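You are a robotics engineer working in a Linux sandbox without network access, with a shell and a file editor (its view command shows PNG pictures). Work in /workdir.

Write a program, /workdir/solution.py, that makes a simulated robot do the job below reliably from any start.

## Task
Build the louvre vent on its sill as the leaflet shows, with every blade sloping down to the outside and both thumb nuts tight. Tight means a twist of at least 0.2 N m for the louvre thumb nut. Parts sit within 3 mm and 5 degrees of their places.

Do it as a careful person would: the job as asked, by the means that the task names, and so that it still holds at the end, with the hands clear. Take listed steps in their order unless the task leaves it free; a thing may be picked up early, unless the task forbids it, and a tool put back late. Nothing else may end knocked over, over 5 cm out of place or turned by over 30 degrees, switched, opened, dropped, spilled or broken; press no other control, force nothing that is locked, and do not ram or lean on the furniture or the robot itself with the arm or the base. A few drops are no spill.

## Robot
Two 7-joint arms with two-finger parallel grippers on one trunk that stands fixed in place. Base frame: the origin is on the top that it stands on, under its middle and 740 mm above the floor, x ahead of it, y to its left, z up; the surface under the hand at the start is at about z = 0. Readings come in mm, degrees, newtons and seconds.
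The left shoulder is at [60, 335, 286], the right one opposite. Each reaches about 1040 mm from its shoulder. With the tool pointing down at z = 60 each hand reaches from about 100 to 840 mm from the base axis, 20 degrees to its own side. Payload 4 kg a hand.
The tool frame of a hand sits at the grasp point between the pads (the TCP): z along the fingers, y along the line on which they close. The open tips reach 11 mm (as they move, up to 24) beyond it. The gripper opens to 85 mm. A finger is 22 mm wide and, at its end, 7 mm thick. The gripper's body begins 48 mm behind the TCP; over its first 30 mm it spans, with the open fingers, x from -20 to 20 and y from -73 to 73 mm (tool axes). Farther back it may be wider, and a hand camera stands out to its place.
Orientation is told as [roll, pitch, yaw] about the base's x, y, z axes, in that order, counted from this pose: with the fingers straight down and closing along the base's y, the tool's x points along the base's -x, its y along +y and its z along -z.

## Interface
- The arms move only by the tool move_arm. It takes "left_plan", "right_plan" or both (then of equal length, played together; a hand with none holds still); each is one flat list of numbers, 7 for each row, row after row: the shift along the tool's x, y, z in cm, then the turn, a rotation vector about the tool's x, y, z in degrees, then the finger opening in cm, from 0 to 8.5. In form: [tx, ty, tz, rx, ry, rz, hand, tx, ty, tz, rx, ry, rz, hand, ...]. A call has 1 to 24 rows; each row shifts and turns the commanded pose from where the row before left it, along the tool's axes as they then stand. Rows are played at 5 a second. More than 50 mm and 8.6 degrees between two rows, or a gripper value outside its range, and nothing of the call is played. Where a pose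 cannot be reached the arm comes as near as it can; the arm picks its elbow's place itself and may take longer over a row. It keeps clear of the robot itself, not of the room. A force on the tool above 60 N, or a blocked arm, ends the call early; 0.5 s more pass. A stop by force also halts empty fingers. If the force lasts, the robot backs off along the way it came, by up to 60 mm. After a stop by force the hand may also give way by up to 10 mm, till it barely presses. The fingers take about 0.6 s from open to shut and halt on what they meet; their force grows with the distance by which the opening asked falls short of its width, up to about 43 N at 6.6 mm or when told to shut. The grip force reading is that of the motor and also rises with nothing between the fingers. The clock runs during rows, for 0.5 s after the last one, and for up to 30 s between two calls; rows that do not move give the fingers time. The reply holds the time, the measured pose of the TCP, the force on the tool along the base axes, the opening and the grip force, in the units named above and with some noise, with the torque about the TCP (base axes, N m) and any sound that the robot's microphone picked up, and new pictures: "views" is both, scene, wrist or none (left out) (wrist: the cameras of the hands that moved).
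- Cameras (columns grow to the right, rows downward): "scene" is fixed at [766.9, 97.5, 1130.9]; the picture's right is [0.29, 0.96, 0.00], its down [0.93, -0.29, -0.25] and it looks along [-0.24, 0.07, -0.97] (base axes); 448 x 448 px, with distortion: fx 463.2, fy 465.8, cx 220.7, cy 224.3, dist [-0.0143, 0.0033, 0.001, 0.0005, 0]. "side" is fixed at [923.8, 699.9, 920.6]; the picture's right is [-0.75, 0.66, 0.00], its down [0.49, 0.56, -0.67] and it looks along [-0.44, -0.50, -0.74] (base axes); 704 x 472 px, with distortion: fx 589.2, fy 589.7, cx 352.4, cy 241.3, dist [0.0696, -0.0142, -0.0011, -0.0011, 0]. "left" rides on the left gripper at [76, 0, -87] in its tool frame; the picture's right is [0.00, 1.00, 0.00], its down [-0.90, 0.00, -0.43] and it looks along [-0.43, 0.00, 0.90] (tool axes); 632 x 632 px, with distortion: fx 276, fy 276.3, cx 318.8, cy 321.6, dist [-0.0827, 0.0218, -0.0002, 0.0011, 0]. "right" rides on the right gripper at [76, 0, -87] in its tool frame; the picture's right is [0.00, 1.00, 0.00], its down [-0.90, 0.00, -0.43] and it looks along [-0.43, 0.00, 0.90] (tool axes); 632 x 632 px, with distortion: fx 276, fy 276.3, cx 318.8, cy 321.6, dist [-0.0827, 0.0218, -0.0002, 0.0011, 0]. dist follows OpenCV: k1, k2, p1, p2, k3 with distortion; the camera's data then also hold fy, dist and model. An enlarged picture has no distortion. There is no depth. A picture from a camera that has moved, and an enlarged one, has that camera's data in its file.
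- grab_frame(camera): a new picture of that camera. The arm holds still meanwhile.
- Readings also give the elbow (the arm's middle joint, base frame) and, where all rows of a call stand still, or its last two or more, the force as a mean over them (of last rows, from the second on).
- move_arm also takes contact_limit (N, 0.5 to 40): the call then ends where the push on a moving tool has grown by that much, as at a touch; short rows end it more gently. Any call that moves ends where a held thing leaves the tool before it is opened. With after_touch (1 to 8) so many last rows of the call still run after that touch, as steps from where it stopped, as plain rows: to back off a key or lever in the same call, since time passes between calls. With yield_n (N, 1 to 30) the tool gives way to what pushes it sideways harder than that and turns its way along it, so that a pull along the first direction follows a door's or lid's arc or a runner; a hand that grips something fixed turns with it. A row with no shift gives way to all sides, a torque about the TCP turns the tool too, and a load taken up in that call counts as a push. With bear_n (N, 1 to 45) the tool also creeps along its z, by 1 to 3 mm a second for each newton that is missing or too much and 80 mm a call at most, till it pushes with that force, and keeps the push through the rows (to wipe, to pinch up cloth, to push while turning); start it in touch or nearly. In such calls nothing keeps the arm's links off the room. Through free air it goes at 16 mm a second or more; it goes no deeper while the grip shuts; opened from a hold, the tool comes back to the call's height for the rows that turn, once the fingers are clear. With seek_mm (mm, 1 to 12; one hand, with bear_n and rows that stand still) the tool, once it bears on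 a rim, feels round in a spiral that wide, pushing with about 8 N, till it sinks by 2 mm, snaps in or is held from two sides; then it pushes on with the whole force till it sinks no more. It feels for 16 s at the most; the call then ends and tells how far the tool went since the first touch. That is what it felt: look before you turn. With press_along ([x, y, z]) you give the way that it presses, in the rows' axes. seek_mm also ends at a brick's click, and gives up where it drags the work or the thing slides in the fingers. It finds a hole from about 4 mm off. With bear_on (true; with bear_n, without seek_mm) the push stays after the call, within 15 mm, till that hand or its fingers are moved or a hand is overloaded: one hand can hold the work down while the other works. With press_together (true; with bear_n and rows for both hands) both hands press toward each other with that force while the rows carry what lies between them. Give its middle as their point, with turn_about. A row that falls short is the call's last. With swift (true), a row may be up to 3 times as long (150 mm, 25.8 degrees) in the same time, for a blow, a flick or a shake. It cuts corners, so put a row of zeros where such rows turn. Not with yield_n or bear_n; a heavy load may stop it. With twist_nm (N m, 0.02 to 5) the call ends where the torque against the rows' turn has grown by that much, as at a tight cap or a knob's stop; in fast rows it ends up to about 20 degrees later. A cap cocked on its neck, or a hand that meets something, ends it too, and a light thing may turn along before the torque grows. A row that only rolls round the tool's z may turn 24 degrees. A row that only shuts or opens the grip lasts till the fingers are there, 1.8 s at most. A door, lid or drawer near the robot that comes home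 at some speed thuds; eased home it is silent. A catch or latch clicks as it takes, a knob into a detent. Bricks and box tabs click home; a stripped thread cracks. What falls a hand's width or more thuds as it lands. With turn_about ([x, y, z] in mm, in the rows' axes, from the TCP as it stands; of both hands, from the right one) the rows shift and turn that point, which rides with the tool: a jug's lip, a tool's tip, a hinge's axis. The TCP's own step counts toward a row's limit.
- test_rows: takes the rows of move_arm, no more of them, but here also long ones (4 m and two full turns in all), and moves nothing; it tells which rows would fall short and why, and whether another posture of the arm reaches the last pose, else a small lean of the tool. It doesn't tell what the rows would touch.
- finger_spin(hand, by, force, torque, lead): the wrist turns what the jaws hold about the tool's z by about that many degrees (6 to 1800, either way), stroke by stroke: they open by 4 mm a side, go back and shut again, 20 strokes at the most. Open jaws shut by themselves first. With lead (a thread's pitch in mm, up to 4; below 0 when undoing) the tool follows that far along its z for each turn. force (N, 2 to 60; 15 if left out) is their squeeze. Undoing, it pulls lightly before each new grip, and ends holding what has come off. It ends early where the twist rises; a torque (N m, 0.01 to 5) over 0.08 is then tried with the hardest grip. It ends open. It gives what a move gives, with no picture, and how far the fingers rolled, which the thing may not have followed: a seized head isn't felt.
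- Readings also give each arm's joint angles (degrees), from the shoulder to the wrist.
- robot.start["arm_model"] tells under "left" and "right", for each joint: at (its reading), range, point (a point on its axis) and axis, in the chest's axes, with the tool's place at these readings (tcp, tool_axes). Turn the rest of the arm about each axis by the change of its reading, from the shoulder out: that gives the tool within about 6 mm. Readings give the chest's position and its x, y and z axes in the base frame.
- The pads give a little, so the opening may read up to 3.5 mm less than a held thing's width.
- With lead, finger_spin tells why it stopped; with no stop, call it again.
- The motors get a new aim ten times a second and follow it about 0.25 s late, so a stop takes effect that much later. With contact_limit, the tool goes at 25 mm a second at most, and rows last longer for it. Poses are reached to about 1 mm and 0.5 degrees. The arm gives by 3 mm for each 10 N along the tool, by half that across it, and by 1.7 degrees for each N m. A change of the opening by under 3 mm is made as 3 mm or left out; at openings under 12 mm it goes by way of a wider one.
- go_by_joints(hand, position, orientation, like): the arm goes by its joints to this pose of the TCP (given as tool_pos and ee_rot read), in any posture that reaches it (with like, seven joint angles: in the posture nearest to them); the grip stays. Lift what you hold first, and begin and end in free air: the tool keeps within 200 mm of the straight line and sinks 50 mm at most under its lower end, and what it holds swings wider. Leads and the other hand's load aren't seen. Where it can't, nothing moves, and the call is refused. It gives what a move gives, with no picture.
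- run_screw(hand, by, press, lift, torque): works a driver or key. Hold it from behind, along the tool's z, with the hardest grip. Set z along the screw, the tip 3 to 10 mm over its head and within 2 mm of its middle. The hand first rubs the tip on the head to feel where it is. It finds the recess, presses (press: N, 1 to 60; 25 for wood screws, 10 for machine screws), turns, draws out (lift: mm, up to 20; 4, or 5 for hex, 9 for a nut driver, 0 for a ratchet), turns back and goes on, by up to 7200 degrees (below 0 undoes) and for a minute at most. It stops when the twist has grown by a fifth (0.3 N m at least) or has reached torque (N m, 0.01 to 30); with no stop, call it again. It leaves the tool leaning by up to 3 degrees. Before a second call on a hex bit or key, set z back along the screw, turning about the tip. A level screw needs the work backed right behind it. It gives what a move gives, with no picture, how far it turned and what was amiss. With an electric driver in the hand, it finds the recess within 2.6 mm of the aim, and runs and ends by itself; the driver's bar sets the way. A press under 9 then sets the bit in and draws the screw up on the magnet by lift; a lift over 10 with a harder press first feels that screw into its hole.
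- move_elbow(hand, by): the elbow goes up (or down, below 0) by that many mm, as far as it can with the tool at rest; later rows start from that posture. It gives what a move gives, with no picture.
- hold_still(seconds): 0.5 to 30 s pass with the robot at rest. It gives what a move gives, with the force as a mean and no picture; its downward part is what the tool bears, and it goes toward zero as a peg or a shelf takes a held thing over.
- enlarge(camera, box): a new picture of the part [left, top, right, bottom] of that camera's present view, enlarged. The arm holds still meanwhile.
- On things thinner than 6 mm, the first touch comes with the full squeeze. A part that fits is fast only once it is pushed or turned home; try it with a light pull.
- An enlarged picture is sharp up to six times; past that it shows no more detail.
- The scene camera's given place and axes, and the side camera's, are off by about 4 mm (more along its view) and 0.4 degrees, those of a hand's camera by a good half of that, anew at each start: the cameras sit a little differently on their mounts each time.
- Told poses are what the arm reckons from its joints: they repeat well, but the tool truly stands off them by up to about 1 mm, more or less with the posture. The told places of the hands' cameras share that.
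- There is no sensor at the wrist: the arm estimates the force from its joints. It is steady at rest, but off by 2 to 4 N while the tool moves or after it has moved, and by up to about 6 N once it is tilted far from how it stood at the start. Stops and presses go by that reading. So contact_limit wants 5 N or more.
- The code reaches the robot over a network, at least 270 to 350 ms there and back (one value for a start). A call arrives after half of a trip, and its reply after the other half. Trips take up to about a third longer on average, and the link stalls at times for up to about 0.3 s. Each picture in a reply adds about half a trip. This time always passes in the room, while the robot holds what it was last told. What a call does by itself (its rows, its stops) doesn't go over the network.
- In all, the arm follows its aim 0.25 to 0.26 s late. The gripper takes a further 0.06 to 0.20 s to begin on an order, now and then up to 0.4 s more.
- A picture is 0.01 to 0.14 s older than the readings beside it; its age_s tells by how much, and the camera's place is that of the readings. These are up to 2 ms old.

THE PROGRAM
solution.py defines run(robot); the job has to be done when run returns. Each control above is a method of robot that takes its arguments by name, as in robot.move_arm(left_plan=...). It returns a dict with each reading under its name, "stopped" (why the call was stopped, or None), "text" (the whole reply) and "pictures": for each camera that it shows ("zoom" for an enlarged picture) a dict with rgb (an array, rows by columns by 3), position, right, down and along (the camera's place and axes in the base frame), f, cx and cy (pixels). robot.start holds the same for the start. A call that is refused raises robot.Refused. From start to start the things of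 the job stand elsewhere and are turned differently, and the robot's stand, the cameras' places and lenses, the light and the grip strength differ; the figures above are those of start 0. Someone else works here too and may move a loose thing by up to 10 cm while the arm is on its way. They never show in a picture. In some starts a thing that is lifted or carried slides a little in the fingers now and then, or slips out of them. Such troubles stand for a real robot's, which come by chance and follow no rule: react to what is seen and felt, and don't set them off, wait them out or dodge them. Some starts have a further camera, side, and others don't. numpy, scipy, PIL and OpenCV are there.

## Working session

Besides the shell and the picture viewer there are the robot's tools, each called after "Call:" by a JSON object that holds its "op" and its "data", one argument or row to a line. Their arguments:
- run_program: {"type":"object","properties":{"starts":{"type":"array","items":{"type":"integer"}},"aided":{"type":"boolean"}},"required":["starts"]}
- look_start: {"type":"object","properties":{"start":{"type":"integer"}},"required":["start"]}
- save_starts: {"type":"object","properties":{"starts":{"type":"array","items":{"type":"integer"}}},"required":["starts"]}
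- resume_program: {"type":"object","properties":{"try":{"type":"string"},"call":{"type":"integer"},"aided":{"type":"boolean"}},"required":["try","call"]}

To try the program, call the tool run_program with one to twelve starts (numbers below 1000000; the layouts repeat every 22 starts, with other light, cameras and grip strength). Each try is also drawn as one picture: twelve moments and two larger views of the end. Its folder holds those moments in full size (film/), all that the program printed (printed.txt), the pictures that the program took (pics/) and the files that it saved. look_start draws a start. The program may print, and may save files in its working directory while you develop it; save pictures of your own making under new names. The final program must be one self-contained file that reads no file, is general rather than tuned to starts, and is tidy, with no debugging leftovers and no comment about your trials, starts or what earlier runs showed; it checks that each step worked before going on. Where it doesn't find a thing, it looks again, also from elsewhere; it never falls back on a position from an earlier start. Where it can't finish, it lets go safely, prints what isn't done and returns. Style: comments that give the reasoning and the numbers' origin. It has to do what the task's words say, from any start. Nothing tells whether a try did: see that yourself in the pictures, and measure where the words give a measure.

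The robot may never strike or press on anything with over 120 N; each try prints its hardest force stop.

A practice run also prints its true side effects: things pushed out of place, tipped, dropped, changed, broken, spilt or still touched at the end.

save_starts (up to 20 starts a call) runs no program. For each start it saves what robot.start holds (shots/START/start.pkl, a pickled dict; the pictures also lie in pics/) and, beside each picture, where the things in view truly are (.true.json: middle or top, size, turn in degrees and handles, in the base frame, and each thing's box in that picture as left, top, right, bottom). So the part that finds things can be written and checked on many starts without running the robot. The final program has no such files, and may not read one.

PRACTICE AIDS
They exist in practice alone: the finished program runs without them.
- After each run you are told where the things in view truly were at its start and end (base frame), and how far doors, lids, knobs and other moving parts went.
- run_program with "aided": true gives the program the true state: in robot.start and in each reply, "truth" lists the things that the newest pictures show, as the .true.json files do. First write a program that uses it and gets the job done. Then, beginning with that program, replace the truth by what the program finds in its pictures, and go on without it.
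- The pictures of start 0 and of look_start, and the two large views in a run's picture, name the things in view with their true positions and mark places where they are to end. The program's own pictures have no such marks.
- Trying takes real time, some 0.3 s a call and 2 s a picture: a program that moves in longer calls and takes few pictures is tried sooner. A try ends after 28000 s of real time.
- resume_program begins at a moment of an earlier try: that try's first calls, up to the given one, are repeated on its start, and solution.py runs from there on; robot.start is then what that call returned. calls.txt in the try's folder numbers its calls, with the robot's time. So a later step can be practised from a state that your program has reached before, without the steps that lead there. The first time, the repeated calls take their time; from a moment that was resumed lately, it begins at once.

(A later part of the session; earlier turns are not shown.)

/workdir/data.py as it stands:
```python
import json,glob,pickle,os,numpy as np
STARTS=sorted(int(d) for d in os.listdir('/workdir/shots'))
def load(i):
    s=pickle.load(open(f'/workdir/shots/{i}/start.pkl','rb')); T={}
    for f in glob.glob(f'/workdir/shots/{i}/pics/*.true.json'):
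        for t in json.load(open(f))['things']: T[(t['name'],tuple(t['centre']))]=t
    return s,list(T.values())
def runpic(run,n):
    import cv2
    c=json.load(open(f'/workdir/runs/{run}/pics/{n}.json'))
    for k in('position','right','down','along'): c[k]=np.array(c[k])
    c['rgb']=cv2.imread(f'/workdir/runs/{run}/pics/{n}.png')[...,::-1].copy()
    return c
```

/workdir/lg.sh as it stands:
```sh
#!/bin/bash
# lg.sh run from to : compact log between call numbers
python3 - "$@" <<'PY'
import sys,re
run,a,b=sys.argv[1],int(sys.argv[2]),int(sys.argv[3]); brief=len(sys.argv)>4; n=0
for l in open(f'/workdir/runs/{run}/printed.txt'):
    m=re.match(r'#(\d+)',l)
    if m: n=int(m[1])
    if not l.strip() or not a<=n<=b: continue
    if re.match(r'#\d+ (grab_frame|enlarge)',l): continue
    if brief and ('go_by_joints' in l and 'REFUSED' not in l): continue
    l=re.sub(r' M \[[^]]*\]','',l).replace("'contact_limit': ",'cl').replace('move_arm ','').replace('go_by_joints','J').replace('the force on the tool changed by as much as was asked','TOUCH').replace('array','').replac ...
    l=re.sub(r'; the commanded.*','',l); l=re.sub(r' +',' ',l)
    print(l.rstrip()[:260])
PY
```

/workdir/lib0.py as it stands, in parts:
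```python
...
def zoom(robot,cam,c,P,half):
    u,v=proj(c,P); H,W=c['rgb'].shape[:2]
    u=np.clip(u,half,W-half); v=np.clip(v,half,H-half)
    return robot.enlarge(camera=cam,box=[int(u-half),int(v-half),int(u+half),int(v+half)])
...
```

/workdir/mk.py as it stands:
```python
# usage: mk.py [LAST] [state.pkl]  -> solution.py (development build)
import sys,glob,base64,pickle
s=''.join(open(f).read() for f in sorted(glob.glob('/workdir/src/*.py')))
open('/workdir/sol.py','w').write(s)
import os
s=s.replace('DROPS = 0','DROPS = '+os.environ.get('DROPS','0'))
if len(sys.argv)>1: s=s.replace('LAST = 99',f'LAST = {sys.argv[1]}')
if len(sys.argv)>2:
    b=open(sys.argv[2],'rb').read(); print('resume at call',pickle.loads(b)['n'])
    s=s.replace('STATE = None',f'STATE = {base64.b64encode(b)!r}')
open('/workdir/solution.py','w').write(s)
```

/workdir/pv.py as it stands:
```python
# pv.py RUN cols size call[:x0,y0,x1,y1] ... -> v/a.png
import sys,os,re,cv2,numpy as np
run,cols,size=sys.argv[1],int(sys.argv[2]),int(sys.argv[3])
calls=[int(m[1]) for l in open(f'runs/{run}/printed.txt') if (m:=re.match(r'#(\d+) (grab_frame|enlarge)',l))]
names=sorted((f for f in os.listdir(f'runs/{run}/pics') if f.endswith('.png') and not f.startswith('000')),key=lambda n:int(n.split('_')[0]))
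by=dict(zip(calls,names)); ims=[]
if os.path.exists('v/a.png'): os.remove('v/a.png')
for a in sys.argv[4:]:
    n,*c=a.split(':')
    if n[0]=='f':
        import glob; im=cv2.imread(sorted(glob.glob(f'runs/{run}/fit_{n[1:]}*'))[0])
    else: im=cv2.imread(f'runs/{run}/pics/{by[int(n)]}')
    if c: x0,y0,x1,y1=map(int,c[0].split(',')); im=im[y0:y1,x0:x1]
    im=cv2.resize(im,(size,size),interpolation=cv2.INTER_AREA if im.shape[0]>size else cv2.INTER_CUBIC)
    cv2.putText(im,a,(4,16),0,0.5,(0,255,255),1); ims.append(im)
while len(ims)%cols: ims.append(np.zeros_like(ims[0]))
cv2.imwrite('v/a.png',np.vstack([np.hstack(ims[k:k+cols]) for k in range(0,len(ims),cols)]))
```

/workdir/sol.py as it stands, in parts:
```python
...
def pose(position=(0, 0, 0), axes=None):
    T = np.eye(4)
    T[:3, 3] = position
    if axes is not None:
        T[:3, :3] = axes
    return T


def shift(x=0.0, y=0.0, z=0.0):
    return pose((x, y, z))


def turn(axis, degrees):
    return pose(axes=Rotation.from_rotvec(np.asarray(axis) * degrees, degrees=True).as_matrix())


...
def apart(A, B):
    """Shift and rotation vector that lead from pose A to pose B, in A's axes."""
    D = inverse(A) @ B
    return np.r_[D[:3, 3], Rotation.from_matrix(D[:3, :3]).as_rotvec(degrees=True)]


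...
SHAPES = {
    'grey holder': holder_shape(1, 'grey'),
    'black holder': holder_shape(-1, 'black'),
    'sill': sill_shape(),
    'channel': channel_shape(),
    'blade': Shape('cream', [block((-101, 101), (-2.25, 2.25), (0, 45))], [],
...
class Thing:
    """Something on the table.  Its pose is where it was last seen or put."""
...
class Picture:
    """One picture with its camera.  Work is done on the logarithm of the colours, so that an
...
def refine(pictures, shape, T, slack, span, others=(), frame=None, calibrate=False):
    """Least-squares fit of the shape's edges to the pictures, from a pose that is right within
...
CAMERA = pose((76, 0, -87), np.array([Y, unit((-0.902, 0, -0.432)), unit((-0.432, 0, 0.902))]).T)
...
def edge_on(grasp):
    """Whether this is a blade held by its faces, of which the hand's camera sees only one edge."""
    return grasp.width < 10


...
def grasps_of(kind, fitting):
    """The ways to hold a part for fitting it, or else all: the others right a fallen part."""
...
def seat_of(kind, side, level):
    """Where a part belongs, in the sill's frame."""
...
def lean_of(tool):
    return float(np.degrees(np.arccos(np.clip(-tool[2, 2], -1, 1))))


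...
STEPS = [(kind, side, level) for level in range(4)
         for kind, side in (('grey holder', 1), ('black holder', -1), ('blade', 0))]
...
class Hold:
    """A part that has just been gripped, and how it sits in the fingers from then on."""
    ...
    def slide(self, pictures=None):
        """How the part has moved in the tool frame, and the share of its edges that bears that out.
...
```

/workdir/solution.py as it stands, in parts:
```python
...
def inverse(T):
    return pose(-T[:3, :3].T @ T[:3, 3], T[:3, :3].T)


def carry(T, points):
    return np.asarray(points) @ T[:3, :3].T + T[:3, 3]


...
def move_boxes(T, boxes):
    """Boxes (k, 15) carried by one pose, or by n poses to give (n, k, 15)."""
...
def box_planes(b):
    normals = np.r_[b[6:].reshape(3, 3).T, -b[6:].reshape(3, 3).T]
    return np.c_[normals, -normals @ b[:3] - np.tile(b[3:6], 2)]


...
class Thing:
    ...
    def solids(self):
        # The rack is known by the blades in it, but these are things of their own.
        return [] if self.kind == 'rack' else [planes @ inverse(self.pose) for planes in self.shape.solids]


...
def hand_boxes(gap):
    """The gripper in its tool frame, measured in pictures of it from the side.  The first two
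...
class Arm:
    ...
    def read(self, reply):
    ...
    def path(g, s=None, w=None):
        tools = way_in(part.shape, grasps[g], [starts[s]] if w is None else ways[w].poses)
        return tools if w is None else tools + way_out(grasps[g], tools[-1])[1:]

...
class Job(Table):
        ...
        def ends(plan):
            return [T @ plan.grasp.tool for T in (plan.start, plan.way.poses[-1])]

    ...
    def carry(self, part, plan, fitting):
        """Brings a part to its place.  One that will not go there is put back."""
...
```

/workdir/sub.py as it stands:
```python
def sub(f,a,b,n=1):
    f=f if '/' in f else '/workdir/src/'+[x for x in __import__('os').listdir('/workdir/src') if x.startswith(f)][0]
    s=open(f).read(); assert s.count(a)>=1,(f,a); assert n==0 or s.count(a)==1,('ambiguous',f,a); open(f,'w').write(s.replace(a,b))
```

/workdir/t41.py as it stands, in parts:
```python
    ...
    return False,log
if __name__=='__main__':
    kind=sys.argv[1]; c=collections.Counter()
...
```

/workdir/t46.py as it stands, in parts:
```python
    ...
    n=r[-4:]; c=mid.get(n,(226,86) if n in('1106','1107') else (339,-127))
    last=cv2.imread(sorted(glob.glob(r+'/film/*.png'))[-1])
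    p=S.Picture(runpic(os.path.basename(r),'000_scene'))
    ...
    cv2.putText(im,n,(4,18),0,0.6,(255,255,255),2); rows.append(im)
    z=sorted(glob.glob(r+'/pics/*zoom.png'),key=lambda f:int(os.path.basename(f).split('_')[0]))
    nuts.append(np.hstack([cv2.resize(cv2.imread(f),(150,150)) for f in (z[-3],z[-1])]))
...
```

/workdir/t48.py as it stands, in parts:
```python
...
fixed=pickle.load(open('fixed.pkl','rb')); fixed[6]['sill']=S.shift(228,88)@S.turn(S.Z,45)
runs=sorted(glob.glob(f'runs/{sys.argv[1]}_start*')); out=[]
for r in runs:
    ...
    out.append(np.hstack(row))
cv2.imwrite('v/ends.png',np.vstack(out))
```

```bash
cd /workdir && cmp solution.py final_0140.py && cmp solution.py runs/034_start1110/solution.py && echo "solution.py is the file that was run"
python3 -c "
import cv2,glob
print(cv2.imread(sorted(glob.glob('runs/034_start1110/film/*.png'))[-1]).shape)"
cat > t49.py <<'E'
import glob,os,cv2,numpy as np,sys
runs=sorted(glob.glob(f'runs/{sys.argv[1]}_start*')); top=[]; nuts=[]
for r in runs:
    last=cv2.imread(sorted(glob.glob(r+'/film/*.png'))[-1]); f=last.astype(int)
    g=((f[...,1]-f[...,2]>25)&(f[...,1]>1.5*f[...,2])).astype(np.uint8)
    g=cv2.dilate(g,np.ones((9,9))); n,lab,st,c=cv2.connectedComponentsWithStats(g)
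    H,W=g.shape; k=1+np.argmax(st[1:,4]*(np.linalg.norm(c[1:]-(W/2,H/2),axis=1)<0.33*H)); h=int(H*0.2)
    im=cv2.resize(cv2.getRectSubPix(last,(2*h,2*h),tuple(map(float,c[k]))),(300,300),interpolation=cv2.INTER_CUBIC)
    cv2.putText(im,r[-4:],(4,18),0,0.6,(255,255,255),2); top.append(im)
    z=sorted(glob.glob(r+'/pics/*zoom.png'),key=lambda f:int(os.path.basename(f).split('_')[0]))
    nuts.append(np.hstack([cv2.resize(cv2.imread(f),(150,150)) for f in (z[-3],z[-1])]))
g=lambda a:[np.hstack(a[i:i+5]) for i in (0,5)]
A,B=g(top),g(nuts)
cv2.imwrite('v/ends.png',np.vstack([A[0],B[0],A[1],B[1]]))
E
python3 t49.py 034
```

```text
solution.py is the file that was run
(400, 640, 3)
```

View /workdir/v/ends.png

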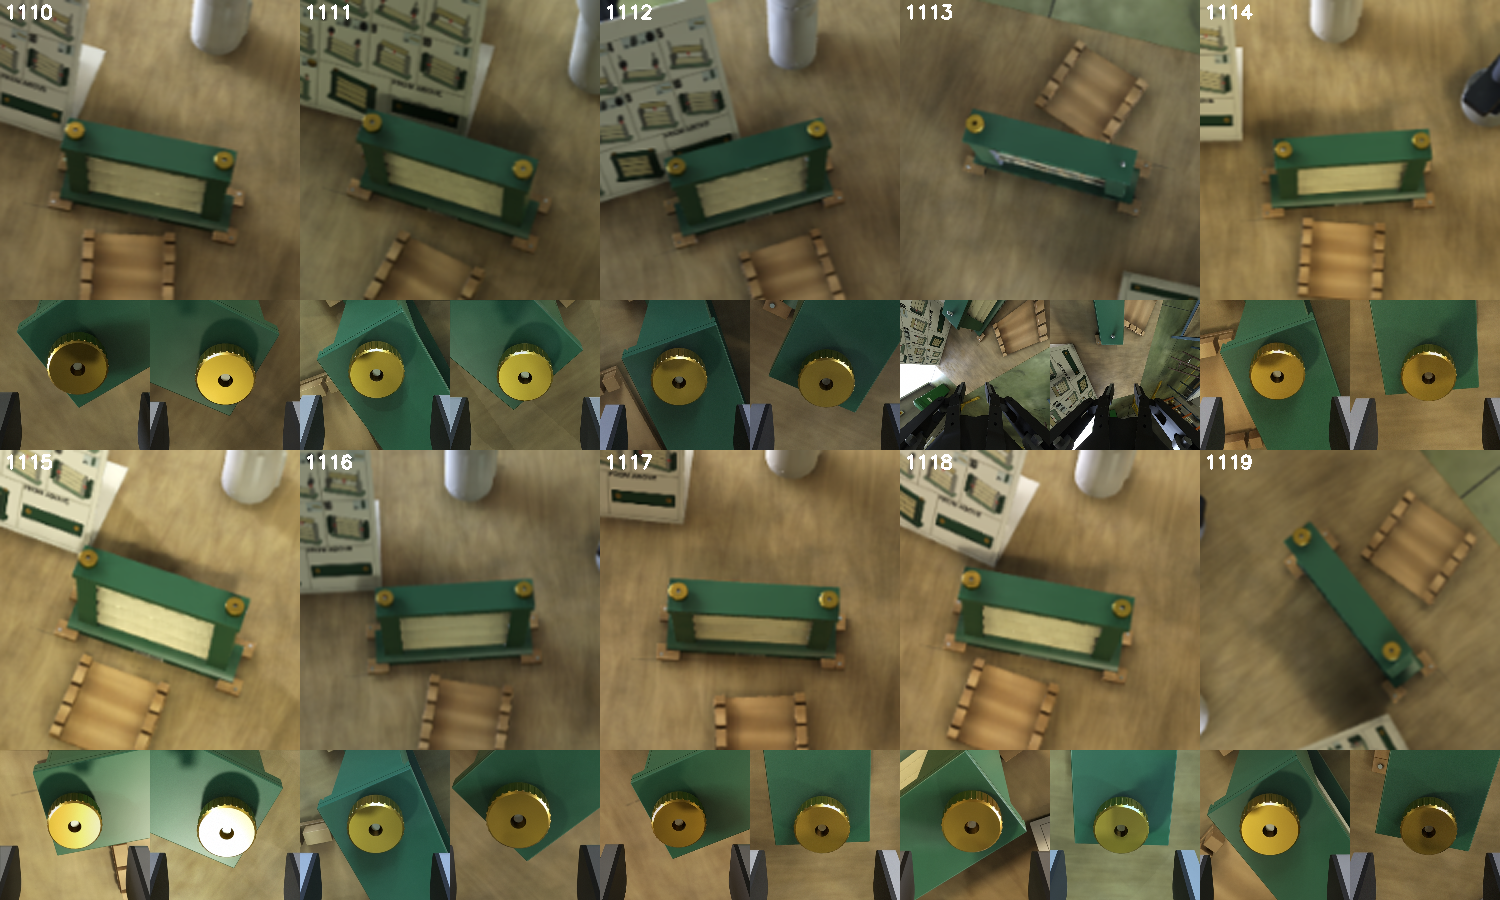

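```bash
cd /workdir && cat > t50.py <<'E'
import glob,os,json,numpy as np,sys,pickle
import solution as S
np.set_printoptions(precision=0,suppress=True)
run=sys.argv[1]; n=int(run.split('start')[1])
fixed=pickle.load(open('fixed.pkl','rb')); T=fixed[n%22]['sill']
for f in sorted(glob.glob(f'runs/{run}/pics/*.json'),key=lambda f:int(os.path.basename(f).split('_')[0])):
    k=int(os.path.basename(f).split('_')[0])
    if not int(sys.argv[2])<=k<=int(sys.argv[3]): continue
    j=json.load(open(f))
    if 'position' not in j: continue
    print(os.path.basename(f)[:-5],S.carry(S.inverse(T),j['position']),round(j['f']),end=' | ')
E
python3 t50.py 034_start1112 60 420; echo; awk '{printf "%s ", substr($4,1,1)}' runs/034_start1112/calls.txt | tr -d ' ' | fold -w 100
```

```text
062_left [269.  39. 389.] 276 | 065_left [416. 122. 347.] 276 | 069_left [122. -44. 348.] 276 | 073_left [414. -48. 347.] 276 | 076_zoom [267.  38. 440.] 914 | 078_zoom [414. 121. 398.] 845 | 082_zoom [120. -45. 398.] 712 | 086_zoom [120. -45. 397.] 830 | 090_left [  96. -248.  292.] 276 | 092_left [  94. -249.  115.] 276 | 098_left [ -2.   4. 293.] 276 | 099_zoom [ -2.   3. 293.] 1267 | 109_left [ -1.   3. 286.] 276 | 113_left [-141. -198.  287.] 276 | 115_left [-139. -200.  105.] 276 | 120_left [-255. -209.  390.] 276 | 122_left [-109. -127.  348.] 276 | 126_left [-254.  -41.  348.] 276 | 128_left [-110. -295.  347.] 276 | 130_zoom [-281. -126.  380.] 1382 | 133_zoom [-279.   43.  338.] 1330 | 136_zoom [-135. -212.  338.] 1298 | 138_zoom [-134.  -43.  338.] 1554 | 141_zoom [-328. -107.  368.] 1594 | 143_zoom [-182.  -24.  326.] 1598 | 146_zoom [-328.   62.  326.] 1598 | 150_zoom [-183. -192.  326.] 1597 | 152_left [-163. -124.  282.] 276 | 154_left [-162. -125.  105.] 276 | 160_left [ 16.   4. 283.] 276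 | 161_zoom [ 16.   4. 283.] 1297 | 170_left [ 17.   2. 273.] 276 | 176_right [-101. -113.  370.] 276 | 178_right [-103. -114.  199.] 276 | 181_zoom [-102. -114.  145.] 1608 | 182_zoom [-102. -114.  145.] 1634 | 189_right [131.  64. 346.] 276 | 190_zoom [131.  64. 346.] 1608 | 191_zoom [131.  64. 346.] 1634 | 193_zoom [131.  64. 179.] 1608 | 194_zoom [131.  64. 178.] 1634 | 196_zoom [132.  65. 161.] 1608 | 197_zoom [132.  65. 161.] 1634 | 199_zoom [132.  65. 143.] 1608 | 200_zoom [132.  65. 143.] 1634 | 206_right [133.  84. 338.] 276 | 211_left [ 274. -176.  378.] 276 | 213_left [ 273. -177.  201.] 276 | 219_left [100.   3. 378.] 276 | 220_zoom [100.   3. 378.] 1303 | 229_left [ 99.   2. 371.] 276 | 234_right [-181. -172.  379.] 276 | 236_right [-182. -173.  201.] 276 | 242_right [-92.   4. 379.] 276 | 243_zoom [-92.   4. 379.] 1329 | 251_right [-94.   2. 370.] 276 | 253_right [  73. -141.  385.] 276 | 256_right [  72. -142.  216.] 276 | 259_zoom [  72. -143.  161.] 1466 | 260_zoom [  72. -143.  161.] 1636 | 264_right [ 53.  75. 359.] 276 | 265_zoom [ 53.  75. 359.] 1466 | 266_zoom [ 53.  75. 359.] 1636 | 268_zoom [ 49.  77. 234.] 1466 | 269_zoom [ 49.  77. 234.] 1636 | 271_zoom [ 48.  76. 219.] 1466 | 272_zoom [ 48.  76. 219.] 1636 | 274_zoom [ 49.  78. 201.] 1466 | 275_zoom [ 49.  78. 201.] 1636 | 281_right [ 40.  95. 354.] 276 | 285_left [ 194. -114.  379.] 276 | 287_left [ 195. -113.  202.] 276 | 292_left [125.   3. 379.] 276 | 293_zoom [125.   3. 379.] 1310 | 302_left [127.   2. 371.] 276 | 306_right [-194.  -90.  379.] 276 | 308_right [-195.  -91.  202.] 276 | 314_right [-114.    4.  380.] 276 | 315_zoom [-114.    4.  380.] 1310 | 323_right [-116.    4.  371.] 276 | 327_left [ 151. -173.  346.] 276 | 330_left [ 151. -173.  176.] 276 | 333_zoom [ 152. -174.  122.] 1530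 | 334_zoom [ 152. -174.  122.] 1633 | 338_left [-119.   55.  327.] 276 | 339_zoom [-119.   55.  327.] 1530 | 340_zoom [-119.   55.  327.] 1633 | 342_zoom [-119.   55.  238.] 1530 | 343_zoom [-119.   55.  238.] 1633 | 345_zoom [-119.   56.  224.] 1530 | 346_zoom [-119.   56.  224.] 1633 | 350_left [-119.   55.  327.] 276 | 351_zoom [-119.   55.  327.] 1530 | 352_zoom [-119.   55.  327.] 1633 | 354_zoom [-120.   55.  239.] 1530 | 355_zoom [-121.   55.  239.] 1633 | 357_zoom [-121.   55.  222.] 1530 | 358_zoom [-121.   55.  222.] 1633 | 360_zoom [-121.   55.  204.] 1530 | 361_zoom [-121.   55.  204.] 1633 | 367_left [ 151. -172.  346.] 276 | 368_zoom [ 151. -173.  346.] 1530 | 369_zoom [ 151. -173.  346.] 1633 | 376_left [ -97. -182.  346.] 276 | 379_left [ -98. -181.  177.] 276 | 382_zoom [ -99. -183.  122.] 1530 | 383_zoom [ -99. -183.  122.] 1633 | 387_left [-119.   55.  327.] 276 | 388_zoom [-119.   55.  326.] 1530 | 389_zoom [-119.   55.  326.] 1633 | 391_zoom [-120.   54.  239.] 1530 | 392_zoom [-120.   54.  239.] 1633 | 394_zoom [-120.   55.  223.] 1530 | 395_zoom [-120.   55.  223.] 1633 | 397_zoom [-119.   55.  204.] 1530 | 398_zoom [-119.   55.  204.] 1633 | 402_left [-119.   55.  326.] 276 | 403_zoom [-119.   55.  326.] 1530 | 404_zoom [-119.   55.  326.] 1633 | 406_zoom [-119.   54.  240.] 1530 | 407_zoom [-119.   54.  239.] 1633 | 409_zoom [-119.   56.  222.] 1530 | 410_zoom [-119.   56.  222.] 1633 | 416_left [ -97. -182.  346.] 276 | 417_zoom [ -97. -182.  346.] 1530 | 418_zoom [ -97. -182.  346.] 1633 | 
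mggggggggggggggggggggggggggggggggggggggggggggggggggggegeggeggegggmgmmmggemmmmmmmggggmgmmggggggggggeg
eggegegegeggeggeggmgmmmggemmmmmmmggggggmgmmeemmmgeemeemeemeemmmmggggggmgmmmggemmmmmmmggggggmgmmmggem
mmmmmmgggmgmmeemgggeemeemeemeemmmmgggggmgmmmggemmmmmmmgggggmgmmmggemmmmmmmgggggmgmmeemgggeemeemeemmg
geemeemeemeemmgggeemmmmmggmgmmeemgggeemeemeemeemmggeemeemeemmgggeemmmmggeemmmmmgggggmgmmeemmmggeemee
meemmggeemeemeemmgmmgeemmmmggeemmmmmggggmgmmeemgggeemeemeemeemmggeemeemeemmgggeemmmmmggmgmmeemgggeeg
geegggeemmmmggeemmmmmmmgggggggggggegeggegegggggmgmmeemgggeemeemeemeemmmmgggggmgmmmggemmmmmmmgggmgmmm
ggemmmmmggggmgmmmggemmmmmmmggggggmgmmeemmmgggggggggggegeggegeggmgmmeemgggeemeemeemeemmmmgggmgmmmggge
mmmmmmgggmgmmmgggemmmmmmgggmgmmmgggemmmmmmgggmgmmmggemmmmmmgggggmgmmmggemmmmmmgggggemfmfmfmfmmmeggem
fmfmfmfmmmegggemfmfmmmeg
```

```bash
cd /workdir && cat > t51.py <<'E'
import glob,cv2,numpy as np,sys
run,cols,size=sys.argv[1],int(sys.argv[2]),int(sys.argv[3]); out=[]
for k in sys.argv[4:]:
    f=glob.glob(f'runs/{run}/pics/{int(k):03d}_*.png')[0]; im=cv2.resize(cv2.imread(f),(size,size),interpolation=cv2.INTER_AREA)
    cv2.putText(im,k,(4,16),0,0.55,(0,0,255),2); out.append(im)
out+=[out[0]*0]*(-len(out)%cols)
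cv2.imwrite('v/a.png',np.vstack([np.hstack(out[i:i+cols]) for i in range(0,len(out),cols)]))
E
python3 t51.py 034_start1112 6 245 333 339 342 345 351 354 334 340 343 346 352 355 357 360 368 388 394 397 358 361 369 389 395 398
```

```text
(no output)
```

View /workdir/v/a.png

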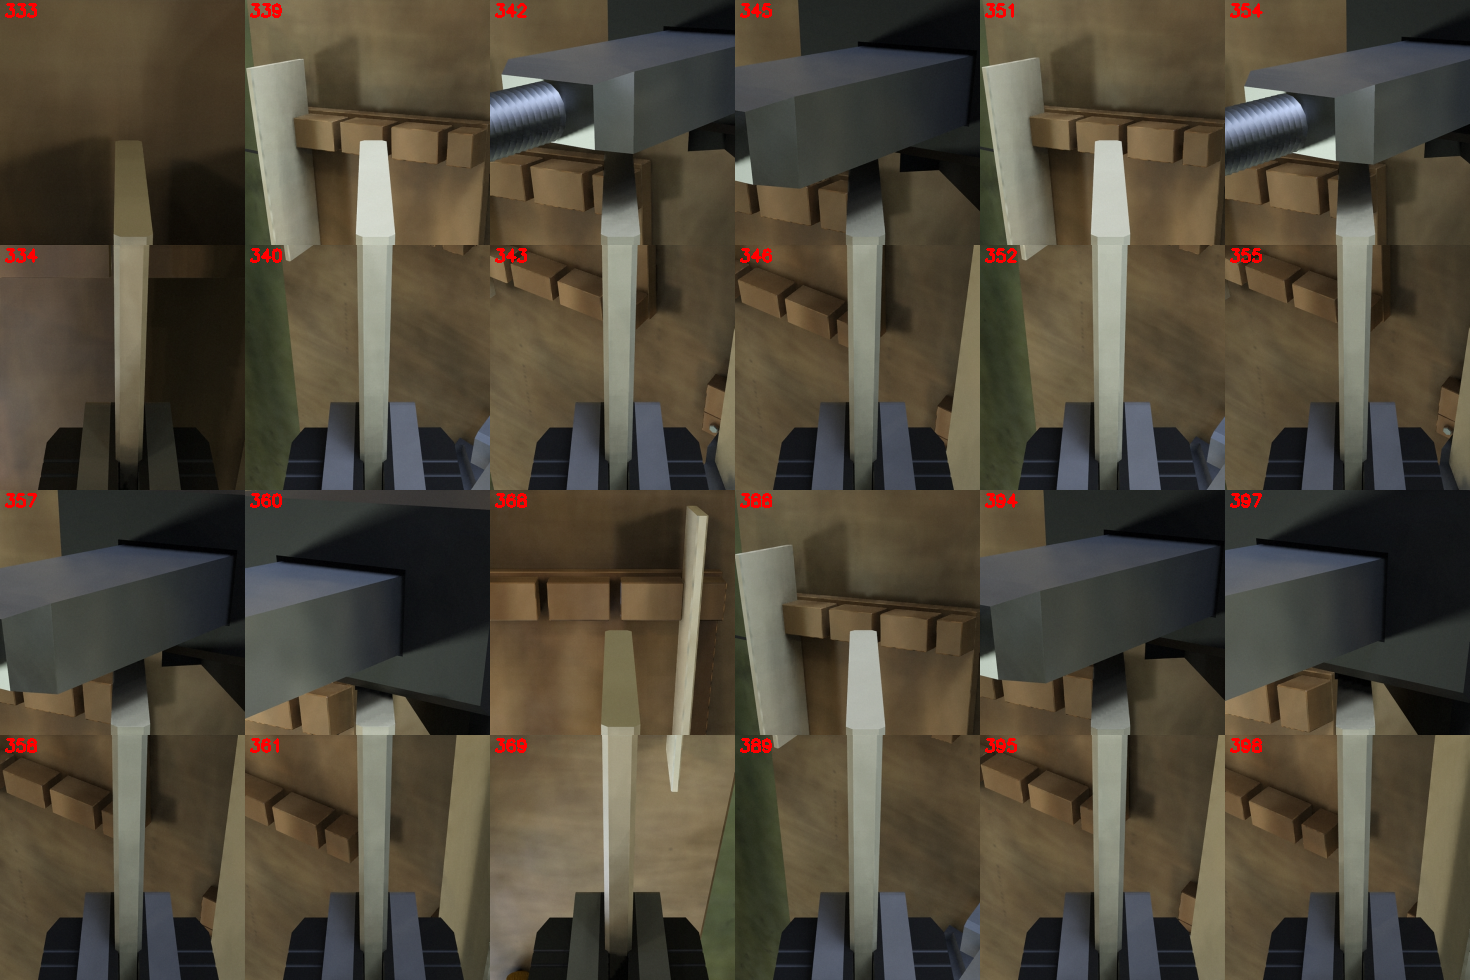

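```bash
cd /workdir && python3 mk.py && cp final_0140.py solution.py && sed -n '/^class Hold/,/^class Job/p' src/g_build.py | grep -n "note\|debug\|DEV"; grep -n "slide(" src/g_build.py; cat > t52.py <<'E'
import glob,os,json,numpy as np,sys,pickle,copy
from data import runpic
from sol import *
import sol
np.set_printoptions(precision=2,suppress=True,linewidth=200)
run='034_start1112'
fixed=pickle.load(open('fixed.pkl','rb'))
def name(k): return os.path.basename(glob.glob(f'runs/{run}/pics/{k:03d}_*.png')[0])[:-4]
names=sorted((os.path.basename(f)[:-4] for f in glob.glob(f'runs/{run}/pics/*_left.png')),key=lambda n:int(n.split('_')[0]))
ps=[Picture(runpic(run,n)) for n in names if 0<int(n.split('_')[0])<45]
sill=Thing('sill',shift(350,170)@turn(Z,90))
sill.pose,share=refine(ps,sill.shape,sill.pose,(5,5,.5,0,0,2),8,calibrate=True); fix=inverse(ps[0].told)@ps[0].frame
print('sill',share,sill.pose[:3,3],apart(np.eye(4),fix))
class FakeArm:
    def at(s,k):
        s.ps=[Picture(runpic(run,name(j)),ps[0].wood,fix) for j in (k,k+1)]; s.k=0
        s.tool=FULL(k)
    def picture(s,around): s.k+=1; return s.ps[(s.k-1)%2]
def FULL(k):
    # the tool's pose from an enlargement: its axes are the camera's own
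    p=Picture(runpic(run,name(k))); return p.told@inverse(CAMERA)
arm=FakeArm()
built=[sill]+[Thing(k,sill.pose@seat_of(k,s,l)) for k,s,l in STEPS[:8]]
def hold(k):
    arm.at(k); best=None
    for g in grasps_of('blade',True):
        if not edge_on(g): continue
        T=arm.tool@inverse(g.tool); e=abs(T[2,3]-8)+50*(1-T[2,2])
        sc=refine(arm.ps,SHAPES['blade'],T,(2,.5,2,.3,1,.3),2)[1]-e/10
        if best is None or sc>best[0]: best=(sc,g,T)
    sc,g,T=best; print('grasp',round(sc,2),g.tool[:3,3],round(lean_of(g.tool)),T[:3,3])
    return Hold(arm,Thing('blade',T),g)
if __name__=='__main__':
    for k0,ks in ((333,(339,342,345,351,354,357,360,368)),(382,(388,391,394,397,403,406,409,417))):
        h=hold(k0)
        for k in ks:
            arm.at(k); s,share=h.slide(); print(k,round(share,2),apart(np.eye(4),s))
E
python3 t52.py
```

```text
6:        self.kind = part.kind    # DEV
27:        note('gauge', apart(resting_pose, tool @ self.sits))
55:        note('held', self.kind, len(slides), share, apart(np.eye(4), slide))
56:        debug(pictures, self.kind, tool @ slide @ self.seems, fingers)
42:        self.seems = self.slide(pictures)[0] @ self.sits
44:    def slide(self, pictures=None):
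260:        slide, share = self.hold.slide()
348:        before = self.hold.slide()[0]
351:            slide, share = self.hold.slide()
sill 0.853280600744975 [348.72 170.12   0.19] [-0.18 -1.27 -0.95  0.    0.12 -0.01]
grasp 0.98 [-28.74   0.    48.97] 15 [530.52 194.14   7.97]
    gauge [ 0.5  0.   0.   0.  -0.   0. ]
    held blade 2 1.0 [ 0.09  0.67 -1.31  0.17 -0.32  0.1 ]Traceback (most recent call last):
  File "/workdir/t52.py", line 35, in <module>
    h=hold(k0)
  File "/workdir/t52.py", line 32, in hold
    return Hold(arm,Thing('blade',T),g)
  File "/workdir/sol.py", line 1847, in __init__
    self.gauge(part.pose)
    ~~~~~~~~~~^^^^^^^^^^^
  File "/workdir/sol.py", line 1866, in gauge
    self.seems = self.slide(pictures)[0] @ self.sits
                 ~~~~~~~~~~^^^^^^^^^^
  File "/workdir/sol.py", line 1894, in slide
    debug(pictures, self.kind, tool @ slide @ self.seems, fingers)
    ~~~~~^^^^^^^^^^^^^^^^^^^^^^^^^^^^^^^^^^^^^^^^^^^^^^^^^^^^^^^^^
  File "/workdir/sol.py", line 2415, in debug
    cv2.imwrite(f'fit_{ROBOT.n:03d}_{k}_{kind.split()[-1]}.jpg', im)
                       ^^^^^
NameError: name 'ROBOT' is not defined
```

```bash
cd /workdir && sed -i 's/^import sol$/import sol; sol.debug=sol.note=lambda *a:None/' t52.py && python3 t52.py
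```

```text
sill 0.853280600744975 [348.72 170.12   0.19] [-0.18 -1.27 -0.95  0.    0.12 -0.01]
grasp 0.98 [-28.74   0.    48.97] 15 [530.52 194.14   7.97]
339 1.0 [-0.01  0.04 -0.01 -0.17 -0.01 -0.18]
342 0.98 [-0.62 -0.37 -2.46 -0.28 -2.35  0.14]
345 0.93 [ 0.9  -0.15 -4.48 -0.4  -7.44 -0.  ]
351 1.0 [-0.01  0.08 -0.01 -0.16 -0.01 -0.21]
354 0.87 [ 1.18 -0.2  -4.5   0.14 -7.83 -0.02]
357 0.92 [-1.77 -0.35 -3.74 -0.76 -6.7   0.37]
360 0.75 [ 0.31 -0.04  0.09  0.01  0.59 -0.21]
368 0.97 [-0.01  0.07 -0.09 -0.14 -0.01 -0.19]
grasp 0.93 [-28.74   0.    48.97] 15 [529.91 192.26   8.29]
388 1.0 [ 0.01 -0.04 -0.06 -0.16 -0.01  0.03]
391 0.94 [ 1.37 -0.28 -3.96 -0.19 -6.73  0.21]
394 0.86 [ 0.57 -0.32 -5.17  0.16 -8.82  0.18]
397 0.8 [ 0.71 -0.22  0.76 -0.02  1.91  0.05]
403 1.0 [ 0.01  0.08  0.02 -0.17  0.   -0.06]
406 1.0 [-0.12  0.23 -0.4  -0.14 -0.43 -0.17]
409 0.92 [ 1.07 -0.45 -3.89 -0.54 -6.28  0.37]
417 1.0 [-0.02  0.    0.2  -0.15  0.04  0.  ]
```

```bash
cd /workdir && grep -c "^blade: it does not go between" runs/0{21,22,26,27,31}_*/printed.txt | grep -v ":0"; for r in $(grep -l "^blade: it does not go between" runs/0{22,26,27,31}_*/printed.txt); do echo $r; grep -B14 "^blade: it does not go between" $r | grep "held\|enlarge" | tr '\n' ' ' | cut -c1-700; echo; done; sed -n 17,58p src/g_build.py
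```

```text
runs/027_start672/printed.txt:2
runs/027_start672/printed.txt
#257 enlarge left #258 enlarge left     held blade [1.0, 0.95] [ 0.01  0.1  -0.19 -0.01 -0.06 -0.03] #260 enlarge left #261 enlarge left     held blade [1.0, 1.0] [-0.05 -0.11 -0.19 -0.04 -0.19  0.3 ] #263 enlarge left #264 enlarge left     held blade [0.88, 0.98] [-0.09 -0.15 -3.98 -0.14 -6.01  0.36] #269 enlarge left #270 enlarge left     held blade [1.0, 0.96] [-0.01  0.07 -0.13 -0.02 -0.03  0.05] #272 enlarge left #273 enlarge left     held blade [1.0, 0.98] [-0.12 -0.05 -0.3  -0.03 -0.12  0.24] #275 enlarge left #276 enlarge left     held blade [0.85, 0.98] [-0.3  -0.11 -4.15 -0.38 -6.19  0.34] 


    def __init__(self, arm, part, grasp):
        self.arm, self.shape, self.grasp = arm, part.shape, grasp
        self.kind = part.kind    # DEV
        self.sits = self.seems = inverse(grasp.tool)    # its pose in the tool frame: truly, and to the camera
        if edge_on(grasp):
            self.gauge(part.pose)

    def pictures(self, margin=0):
        spots = edge_marks(self.grasp)[:, None] if edge_on(self.grasp) else [carry(self.sits, self.shape.corners)]
        spots = [np.r_[spot, spot + margin * (X + Z), spot - margin * X] for spot in spots]
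        return [self.arm.picture(carry(self.arm.tool, spot)) for spot in spots]

    def gauge(self, resting_pose):
        """Edge on, depth is told only by the edge's width, with an error of some mm.  But while the
        blade still rests, its height is known, and so its corner tells where it is lengthwise.
        The error stays the same: from then on only what changes counts."""
        def along_pads(T):
            return inverse(self.grasp.tool @ twist(apart(self.grasp.tool, inverse(T) @ tool) * [1, 0, 1, 0, 1, 0]))

        pictures, tool = self.pictures(), self.arm.tool
        T = refine(pictures, self.shape, tool @ along_pads(resting_pose), (0, 1, 0, 0.5, 0, 0.5), 2)[0]
        shifts = np.outer(np.arange(-10, 10, 0.25), T[:3, 0])
        self.sits = self.seems = along_pads(pose(shifts[match(pictures[0], self.shape, T, shifts, 0.3).argmax()]) @ T)
        note('gauge', apart(resting_pose, tool @ self.sits))
        self.seems = self.slide(pictures)[0] @ self.sits

    def slide(self, pictures=None):
        """How the part has moved in the tool frame, and the share of its edges that bears that out.
        It can slide and turn only along the pads."""
        pictures, tool, shape = pictures or self.pictures(), self.arm.tool, self.shape
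        fingers = [box_planes(b) for b in move_boxes(tool, hand_boxes(self.grasp.width)[:7])]
        x, y, z = tool[:3, :3].T

        def fits_from(slides):
            starts = [home_in(pictures, shape, tool @ T @ self.seems, y, (x, z), 7, 2.5, fingers, 0.4)[1] for T in slides]
            return [refine(pictures, shape, T, (1.5, 0.5, 1.5, 0.3, 2, 0.3), 1.5, fingers, tool) for T in starts]

        if edge_on(self.grasp):
            # A wide search alone can be caught by an edge in the background.
            fits = [refine(pictures, shape, tool @ self.seems, (3, 0.5, 2, 0.3, 3, 0.3), span, fingers, tool)
                    for span in (0.8, 4)]
```

```bash
cd /workdir && ./lg.sh 027_start672 246 280 | cut -c1-170; python3 pv.py 027_start672 6 245 257 260 263 269 272 275 258 261 264 270 273 276
```

```text
 locate blade 0.82 1.0 [ 0.7 -0.36 0. 0. 0. 0.08]
#247 850s left {cl14} [532.3,164.8,112.5] [0.0,-15.0,93.0] F [-1.1,0.5,-1.2] gap 20.4 0.0
 locate blade 0.84 0.96 [ 0.69 -0.01 0. 0. 0. -0.03]
#249 854s left {cl14} [532.8,163.1,57.1] [0.0,-15.0,93.0] F [-1.5,0.9,0.1] gap 20.4 0.0
#250 855s left {} [533.0,163.1,57.3] [0.0,-14.9,92.6] F [-1.9,0.4,0.3] gap 4.4 19.9
 gauge [-0.5 0.56 0. -0. 0. -0.25]
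 held blade [1.0,0.98] [ 0.14 0.55 -1.62 -0.04 -0.14 -0.16]
#253 866s left {cl14} [532.6,162.8,282.7] [0.0,-14.9,92.6] F [-1.4,-0.8,-1.8] gap 4.4 19.9
#254 868s J left {'dq': 1} [413.3,151.6,314.9] [-10.8,-20.0,99.9] F [-1.0,-0.5,-3.3] gap 4.4 20.1
#255 872s J left {'dq': 3} [336.2,142.4,274.3] [-35.9,-12.2,98.7] F [-2.9,0.1,-0.4] gap 4.4 20.0
 frame 0.83 [-0.22 0.48 0.4 -0.02 -0.01 -0.03]
 held blade [1.0,0.95] [ 0.01 0.1 -0.19 -0.01 -0.06 -0.03]
#259 878s left {cl14} [336.6,140.7,186.1] [-35.9,-12.3,98.7] F [-2.0,0.4,-3.1] gap 4.4 20.1
 held blade [1.0,1.0] [-0.05 -0.11 -0.19 -0.04 -0.19 0.3 ]
#262 881s left {cl8} [337.5,140.0,170.3] [-35.9,-12.3,98.7] F [-0.9,-1.4,-3.1] gap 4.4 20.2
 held blade [0.88,0.98] [-0.09 -0.15 -3.98 -0.14 -6.01 0.36]
blade: it does not go between the holders
#265 883s left {cl14} [337.0,140.5,186.7] [-35.9,-12.2,98.7] F [-3.1,-2.1,-4.0] gap 4.4 20.2
#266 887s left {cl14} [336.2,142.0,274.5] [-35.9,-12.2,98.8] F [-2.9,1.0,-3.6] gap 4.4 20.1
#267 888s J left {'dq': 4} [336.1,141.9,274.1] [-35.9,-12.2,98.7] F [-2.7,1.2,-3.5] gap 4.4 20.4
 frame 0.82 [-0.27 0.17 0.55 -0.04 -0. -0.06]
 held blade [1.0,0.96] [-0.01 0.07 -0.13 -0.02 -0.03 0.05]
#271 894s left {cl14} [336.9,141.0,186.3] [-35.9,-12.3,98.7] F [-0.4,1.0,-1.2] gap 4.4 20.0
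 held blade [1.0,0.98] [-0.12 -0.05 -0.3 -0.03 -0.12 0.24]
#274 898s left {cl8} [337.8,140.1,170.1] [-36.2,-11.9,98.8] F [-0.9,0.3,-4.1] gap 4.4 19.8
 held blade [0.85,0.98] [-0.3 -0.11 -4.15 -0.38 -6.19 0.34]
blade: it does not go between the holders
#277 900s left {cl14} [337.6,140.4,186.9] [-36.2,-11.9,98.9] F [-0.5,-0.5,-4.2] gap 4.4 19.8
#278 904s left {cl14} [336.7,141.6,274.2] [-36.2,-11.9,98.9] F [-0.5,-0.7,-2.4] gap 4.4 20.4
#279 907s J left {'dq': 1} [415.7,151.0,315.4] [-11.9,-19.5,100.5] F [-2.1,0.0,-1.7] gap 4.4 20.3
#280 910s J left {'dq': 1} [531.7,165.5,281.8] [-0.1,-14.8,92.9] F [-2.3,-2.0,-2.2] gap 4.4 19.4
```

View /workdir/v/a.png

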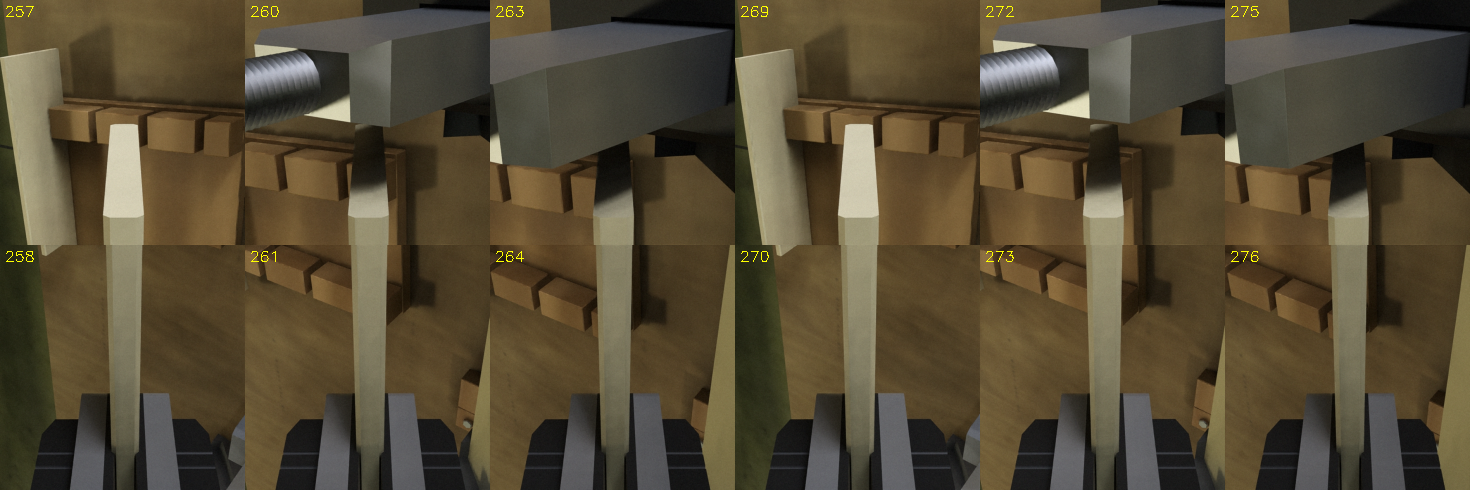

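```bash
cd /workdir && cp -r src src_bak_0250 && python3 - <<'E'
from sub import sub
sub('g_','''    def slide(self, pictures=None):
        """How the part has moved in the tool frame, and the share of its edges that bears that out.
        It can slide and turn only along the pads."""
        pictures, tool, shape = pictures or self.pictures(), self.arm.tool, self.shape
        fingers = [box_planes(b) for b in move_boxes(tool, hand_boxes(self.grasp.width)[:7])]
''','''    def slide(self, pictures=None, hiding=()):
        """How the part has moved in the tool frame, and the share of its edges that bears that out.
        It can slide and turn only along the pads.  hiding: solids that may hide some of it."""
        pictures, tool, shape = pictures or self.pictures(), self.arm.tool, self.shape
        others = [*hiding, *map(box_planes, move_boxes(tool, hand_boxes(self.grasp.width)[:7]))]
''')
s=open('src/g_build.py').read()
a=s.index('    def slide(self'); b=s.index('class Job')
s=s[:a]+s[a:b].replace('fingers,','others,').replace('fingers)','others)')+s[b:]
open('src/g_build.py','w').write(s)
E
sed -n '/    def slide(self/,/^class Job/p' src/g_build.py; python3 mk.py; cp final_0140.py solution.py; cat > t53.py <<'E'
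from t52 import *
def hid(m,mh): return [p-[0,0,0,m if t.kind=='sill' else mh] for t in built for p in t.solids()]
for k0,ks in ((333,(342,345,354,357,360)),(382,(391,394,397,406,409))):
    h=hold(k0); seems=h.seems
    for k in ks:
        arm.at(k); line=[]
        for m,mh in ((0,0),(2,0),(3,0),(3,1)):
            h.seems=seems; s,share=h.slide(hiding=hid(m,mh)); line.append(f'{share:.2f}/{apart(np.eye(4),s)[4]:+.1f}')
        line.append('  turned:')
        for d in (-8,-4,4,8):
            h.seems=shift(z=8)@turn(Y,-d)@shift(z=-8)@seems; s,share=h.slide(hiding=hid(3,0)); s0,share0=h.slide()
            line.append(f'{d}: {share:.2f}/{apart(np.eye(4),s)[4]:+.1f} (old {apart(np.eye(4),s0)[4]:+.1f})')
        print(k,*line)
E
python3 t53.py
```

```text
    def slide(self, pictures=None, hiding=()):
        """How the part has moved in the tool frame, and the share of its edges that bears that out.
        It can slide and turn only along the pads.  hiding: solids that may hide some of it."""
        pictures, tool, shape = pictures or self.pictures(), self.arm.tool, self.shape
        others = [*hiding, *map(box_planes, move_boxes(tool, hand_boxes(self.grasp.width)[:7]))]
        x, y, z = tool[:3, :3].T

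        def fits_from(slides):
            starts = [home_in(pictures, shape, tool @ T @ self.seems, y, (x, z), 7, 2.5, others, 0.4)[1] for T in slides]
            return [refine(pictures, shape, T, (1.5, 0.5, 1.5, 0.3, 2, 0.3), 1.5, others, tool) for T in starts]

        if edge_on(self.grasp):
            # A wide search alone can be caught by an edge in the background.
            fits = [refine(pictures, shape, tool @ self.seems, (3, 0.5, 2, 0.3, 3, 0.3), span, others, tool)
                    for span in (0.8, 4)]
        else:
            fits = fits_from(turn(Y, degrees) for degrees in range(-10, 11, 5))
            if max(share for _, share in fits) < 0.85:
                # It may have slid as far as the pads reach.
                pictures = self.pictures(20)
                fits = fits_from(shift(across, 0, out) @ turn(Y, degrees)
                                 for across, out, degrees in itertools.product((-12, 0, 12), (0, 12, 24), range(-20, 21, 5)))
        # Of poses that fit about as well, the one that calls for the least slide is the likeliest.
        slides = [(inverse(tool) @ T @ inverse(self.seems), share) for T, share in fits]
        slide, share = max(slides, key=lambda s: s[1] - (angle(np.eye(4), s[0]) + distance(np.eye(4), s[0])) / 200)
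        note('held', self.kind, len(slides), share, apart(np.eye(4), slide))
        debug(pictures, self.kind, tool @ slide @ self.seems, others)
        return slide, share


class Job(Table):
sill 0.853280600744975 [348.72 170.12   0.19] [-0.18 -1.27 -0.95  0.    0.12 -0.01]
grasp 0.98 [-28.74   0.    48.97] 15 [530.52 194.14   7.97]
342 1.00/+0.4 1.00/+0.4 1.00/+0.7 1.00/+0.7   turned: -8: 1.00/-4.8 (old -6.9) -4: 1.00/-2.0 (old -7.5) 4: 0.95/+0.2 (old -1.2) 8: 1.00/+2.2 (old +1.0)
345 1.00/+0.2 1.00/+0.9 1.00/+0.9 1.00/+0.9   turned: -8: 1.00/-3.5 (old -6.8) -4: 1.00/-1.3 (old -8.2) 4: 1.00/+0.9 (old -3.8) 8: 1.00/+3.1 (old -0.8)
354 1.00/+0.4 1.00/+0.4 1.00/+0.6 1.00/+0.6   turned: -8: 1.00/-4.2 (old +0.4) -4: 1.00/-1.9 (old -0.2) 4: 1.00/+1.1 (old -3.8) 8: 1.00/+2.9 (old +0.0)
357 1.00/+0.5 1.00/+0.8 1.00/+0.8 1.00/+0.8   turned: -8: 1.00/-3.5 (old -4.1) -4: 1.00/-1.3 (old -1.6) 4: 1.00/+1.6 (old -6.0) 8: 1.00/+3.7 (old -2.1)
360 1.00/+1.1 1.00/+0.8 1.00/+0.7 1.00/+0.6   turned: -8: 1.00/-3.7 (old +1.1) -4: 0.95/-2.6 (old -1.9) 4: 0.95/+1.7 (old +0.2) 8: 1.00/+3.7 (old +3.7)
grasp 0.93 [-28.74   0.    48.97] 15 [529.91 192.26   8.29]
391 1.00/+0.6 1.00/+0.7 1.00/+0.8 1.00/+0.8   turned: -8: 1.00/-3.9 (old -6.4) -4: 1.00/-1.6 (old -8.3) 4: 1.00/+1.6 (old -2.0) 8: 1.00/+3.2 (old +1.2)
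394 1.00/+0.4 1.00/+1.0 1.00/+1.1 1.00/+1.1   turned: -8: 1.00/-2.6 (old -3.3) -4: 1.00/-0.8 (old -0.7) 4: 1.00/+2.1 (old -4.9) 8: 1.00/+4.2 (old -1.4)
397 1.00/+0.8 1.00/+1.0 1.00/+1.5 1.00/+1.4   turned: -8: 1.00/-3.9 (old -4.8) -4: 1.00/-1.1 (old -1.6) 4: 1.00/+1.6 (old -6.3) 8: 1.00/+3.7 (old +0.0)
406 1.00/+0.3 1.00/+0.6 1.00/+0.5 1.00/+0.5   turned: -8: 1.00/-3.7 (old -7.3) -4: 1.00/-2.6 (old -3.7) 4: 1.00/+0.8 (old +0.9) 8: 1.00/+2.2 (old +0.6)
409 0.97/+0.3 1.00/+1.0 1.00/+0.7 1.00/+0.7   turned: -8: 1.00/-3.9 (old -6.2) -4: 1.00/-2.1 (old -8.2) 4: 1.00/+0.7 (old -1.9) 8: 1.00/+3.1 (old +1.0)
```

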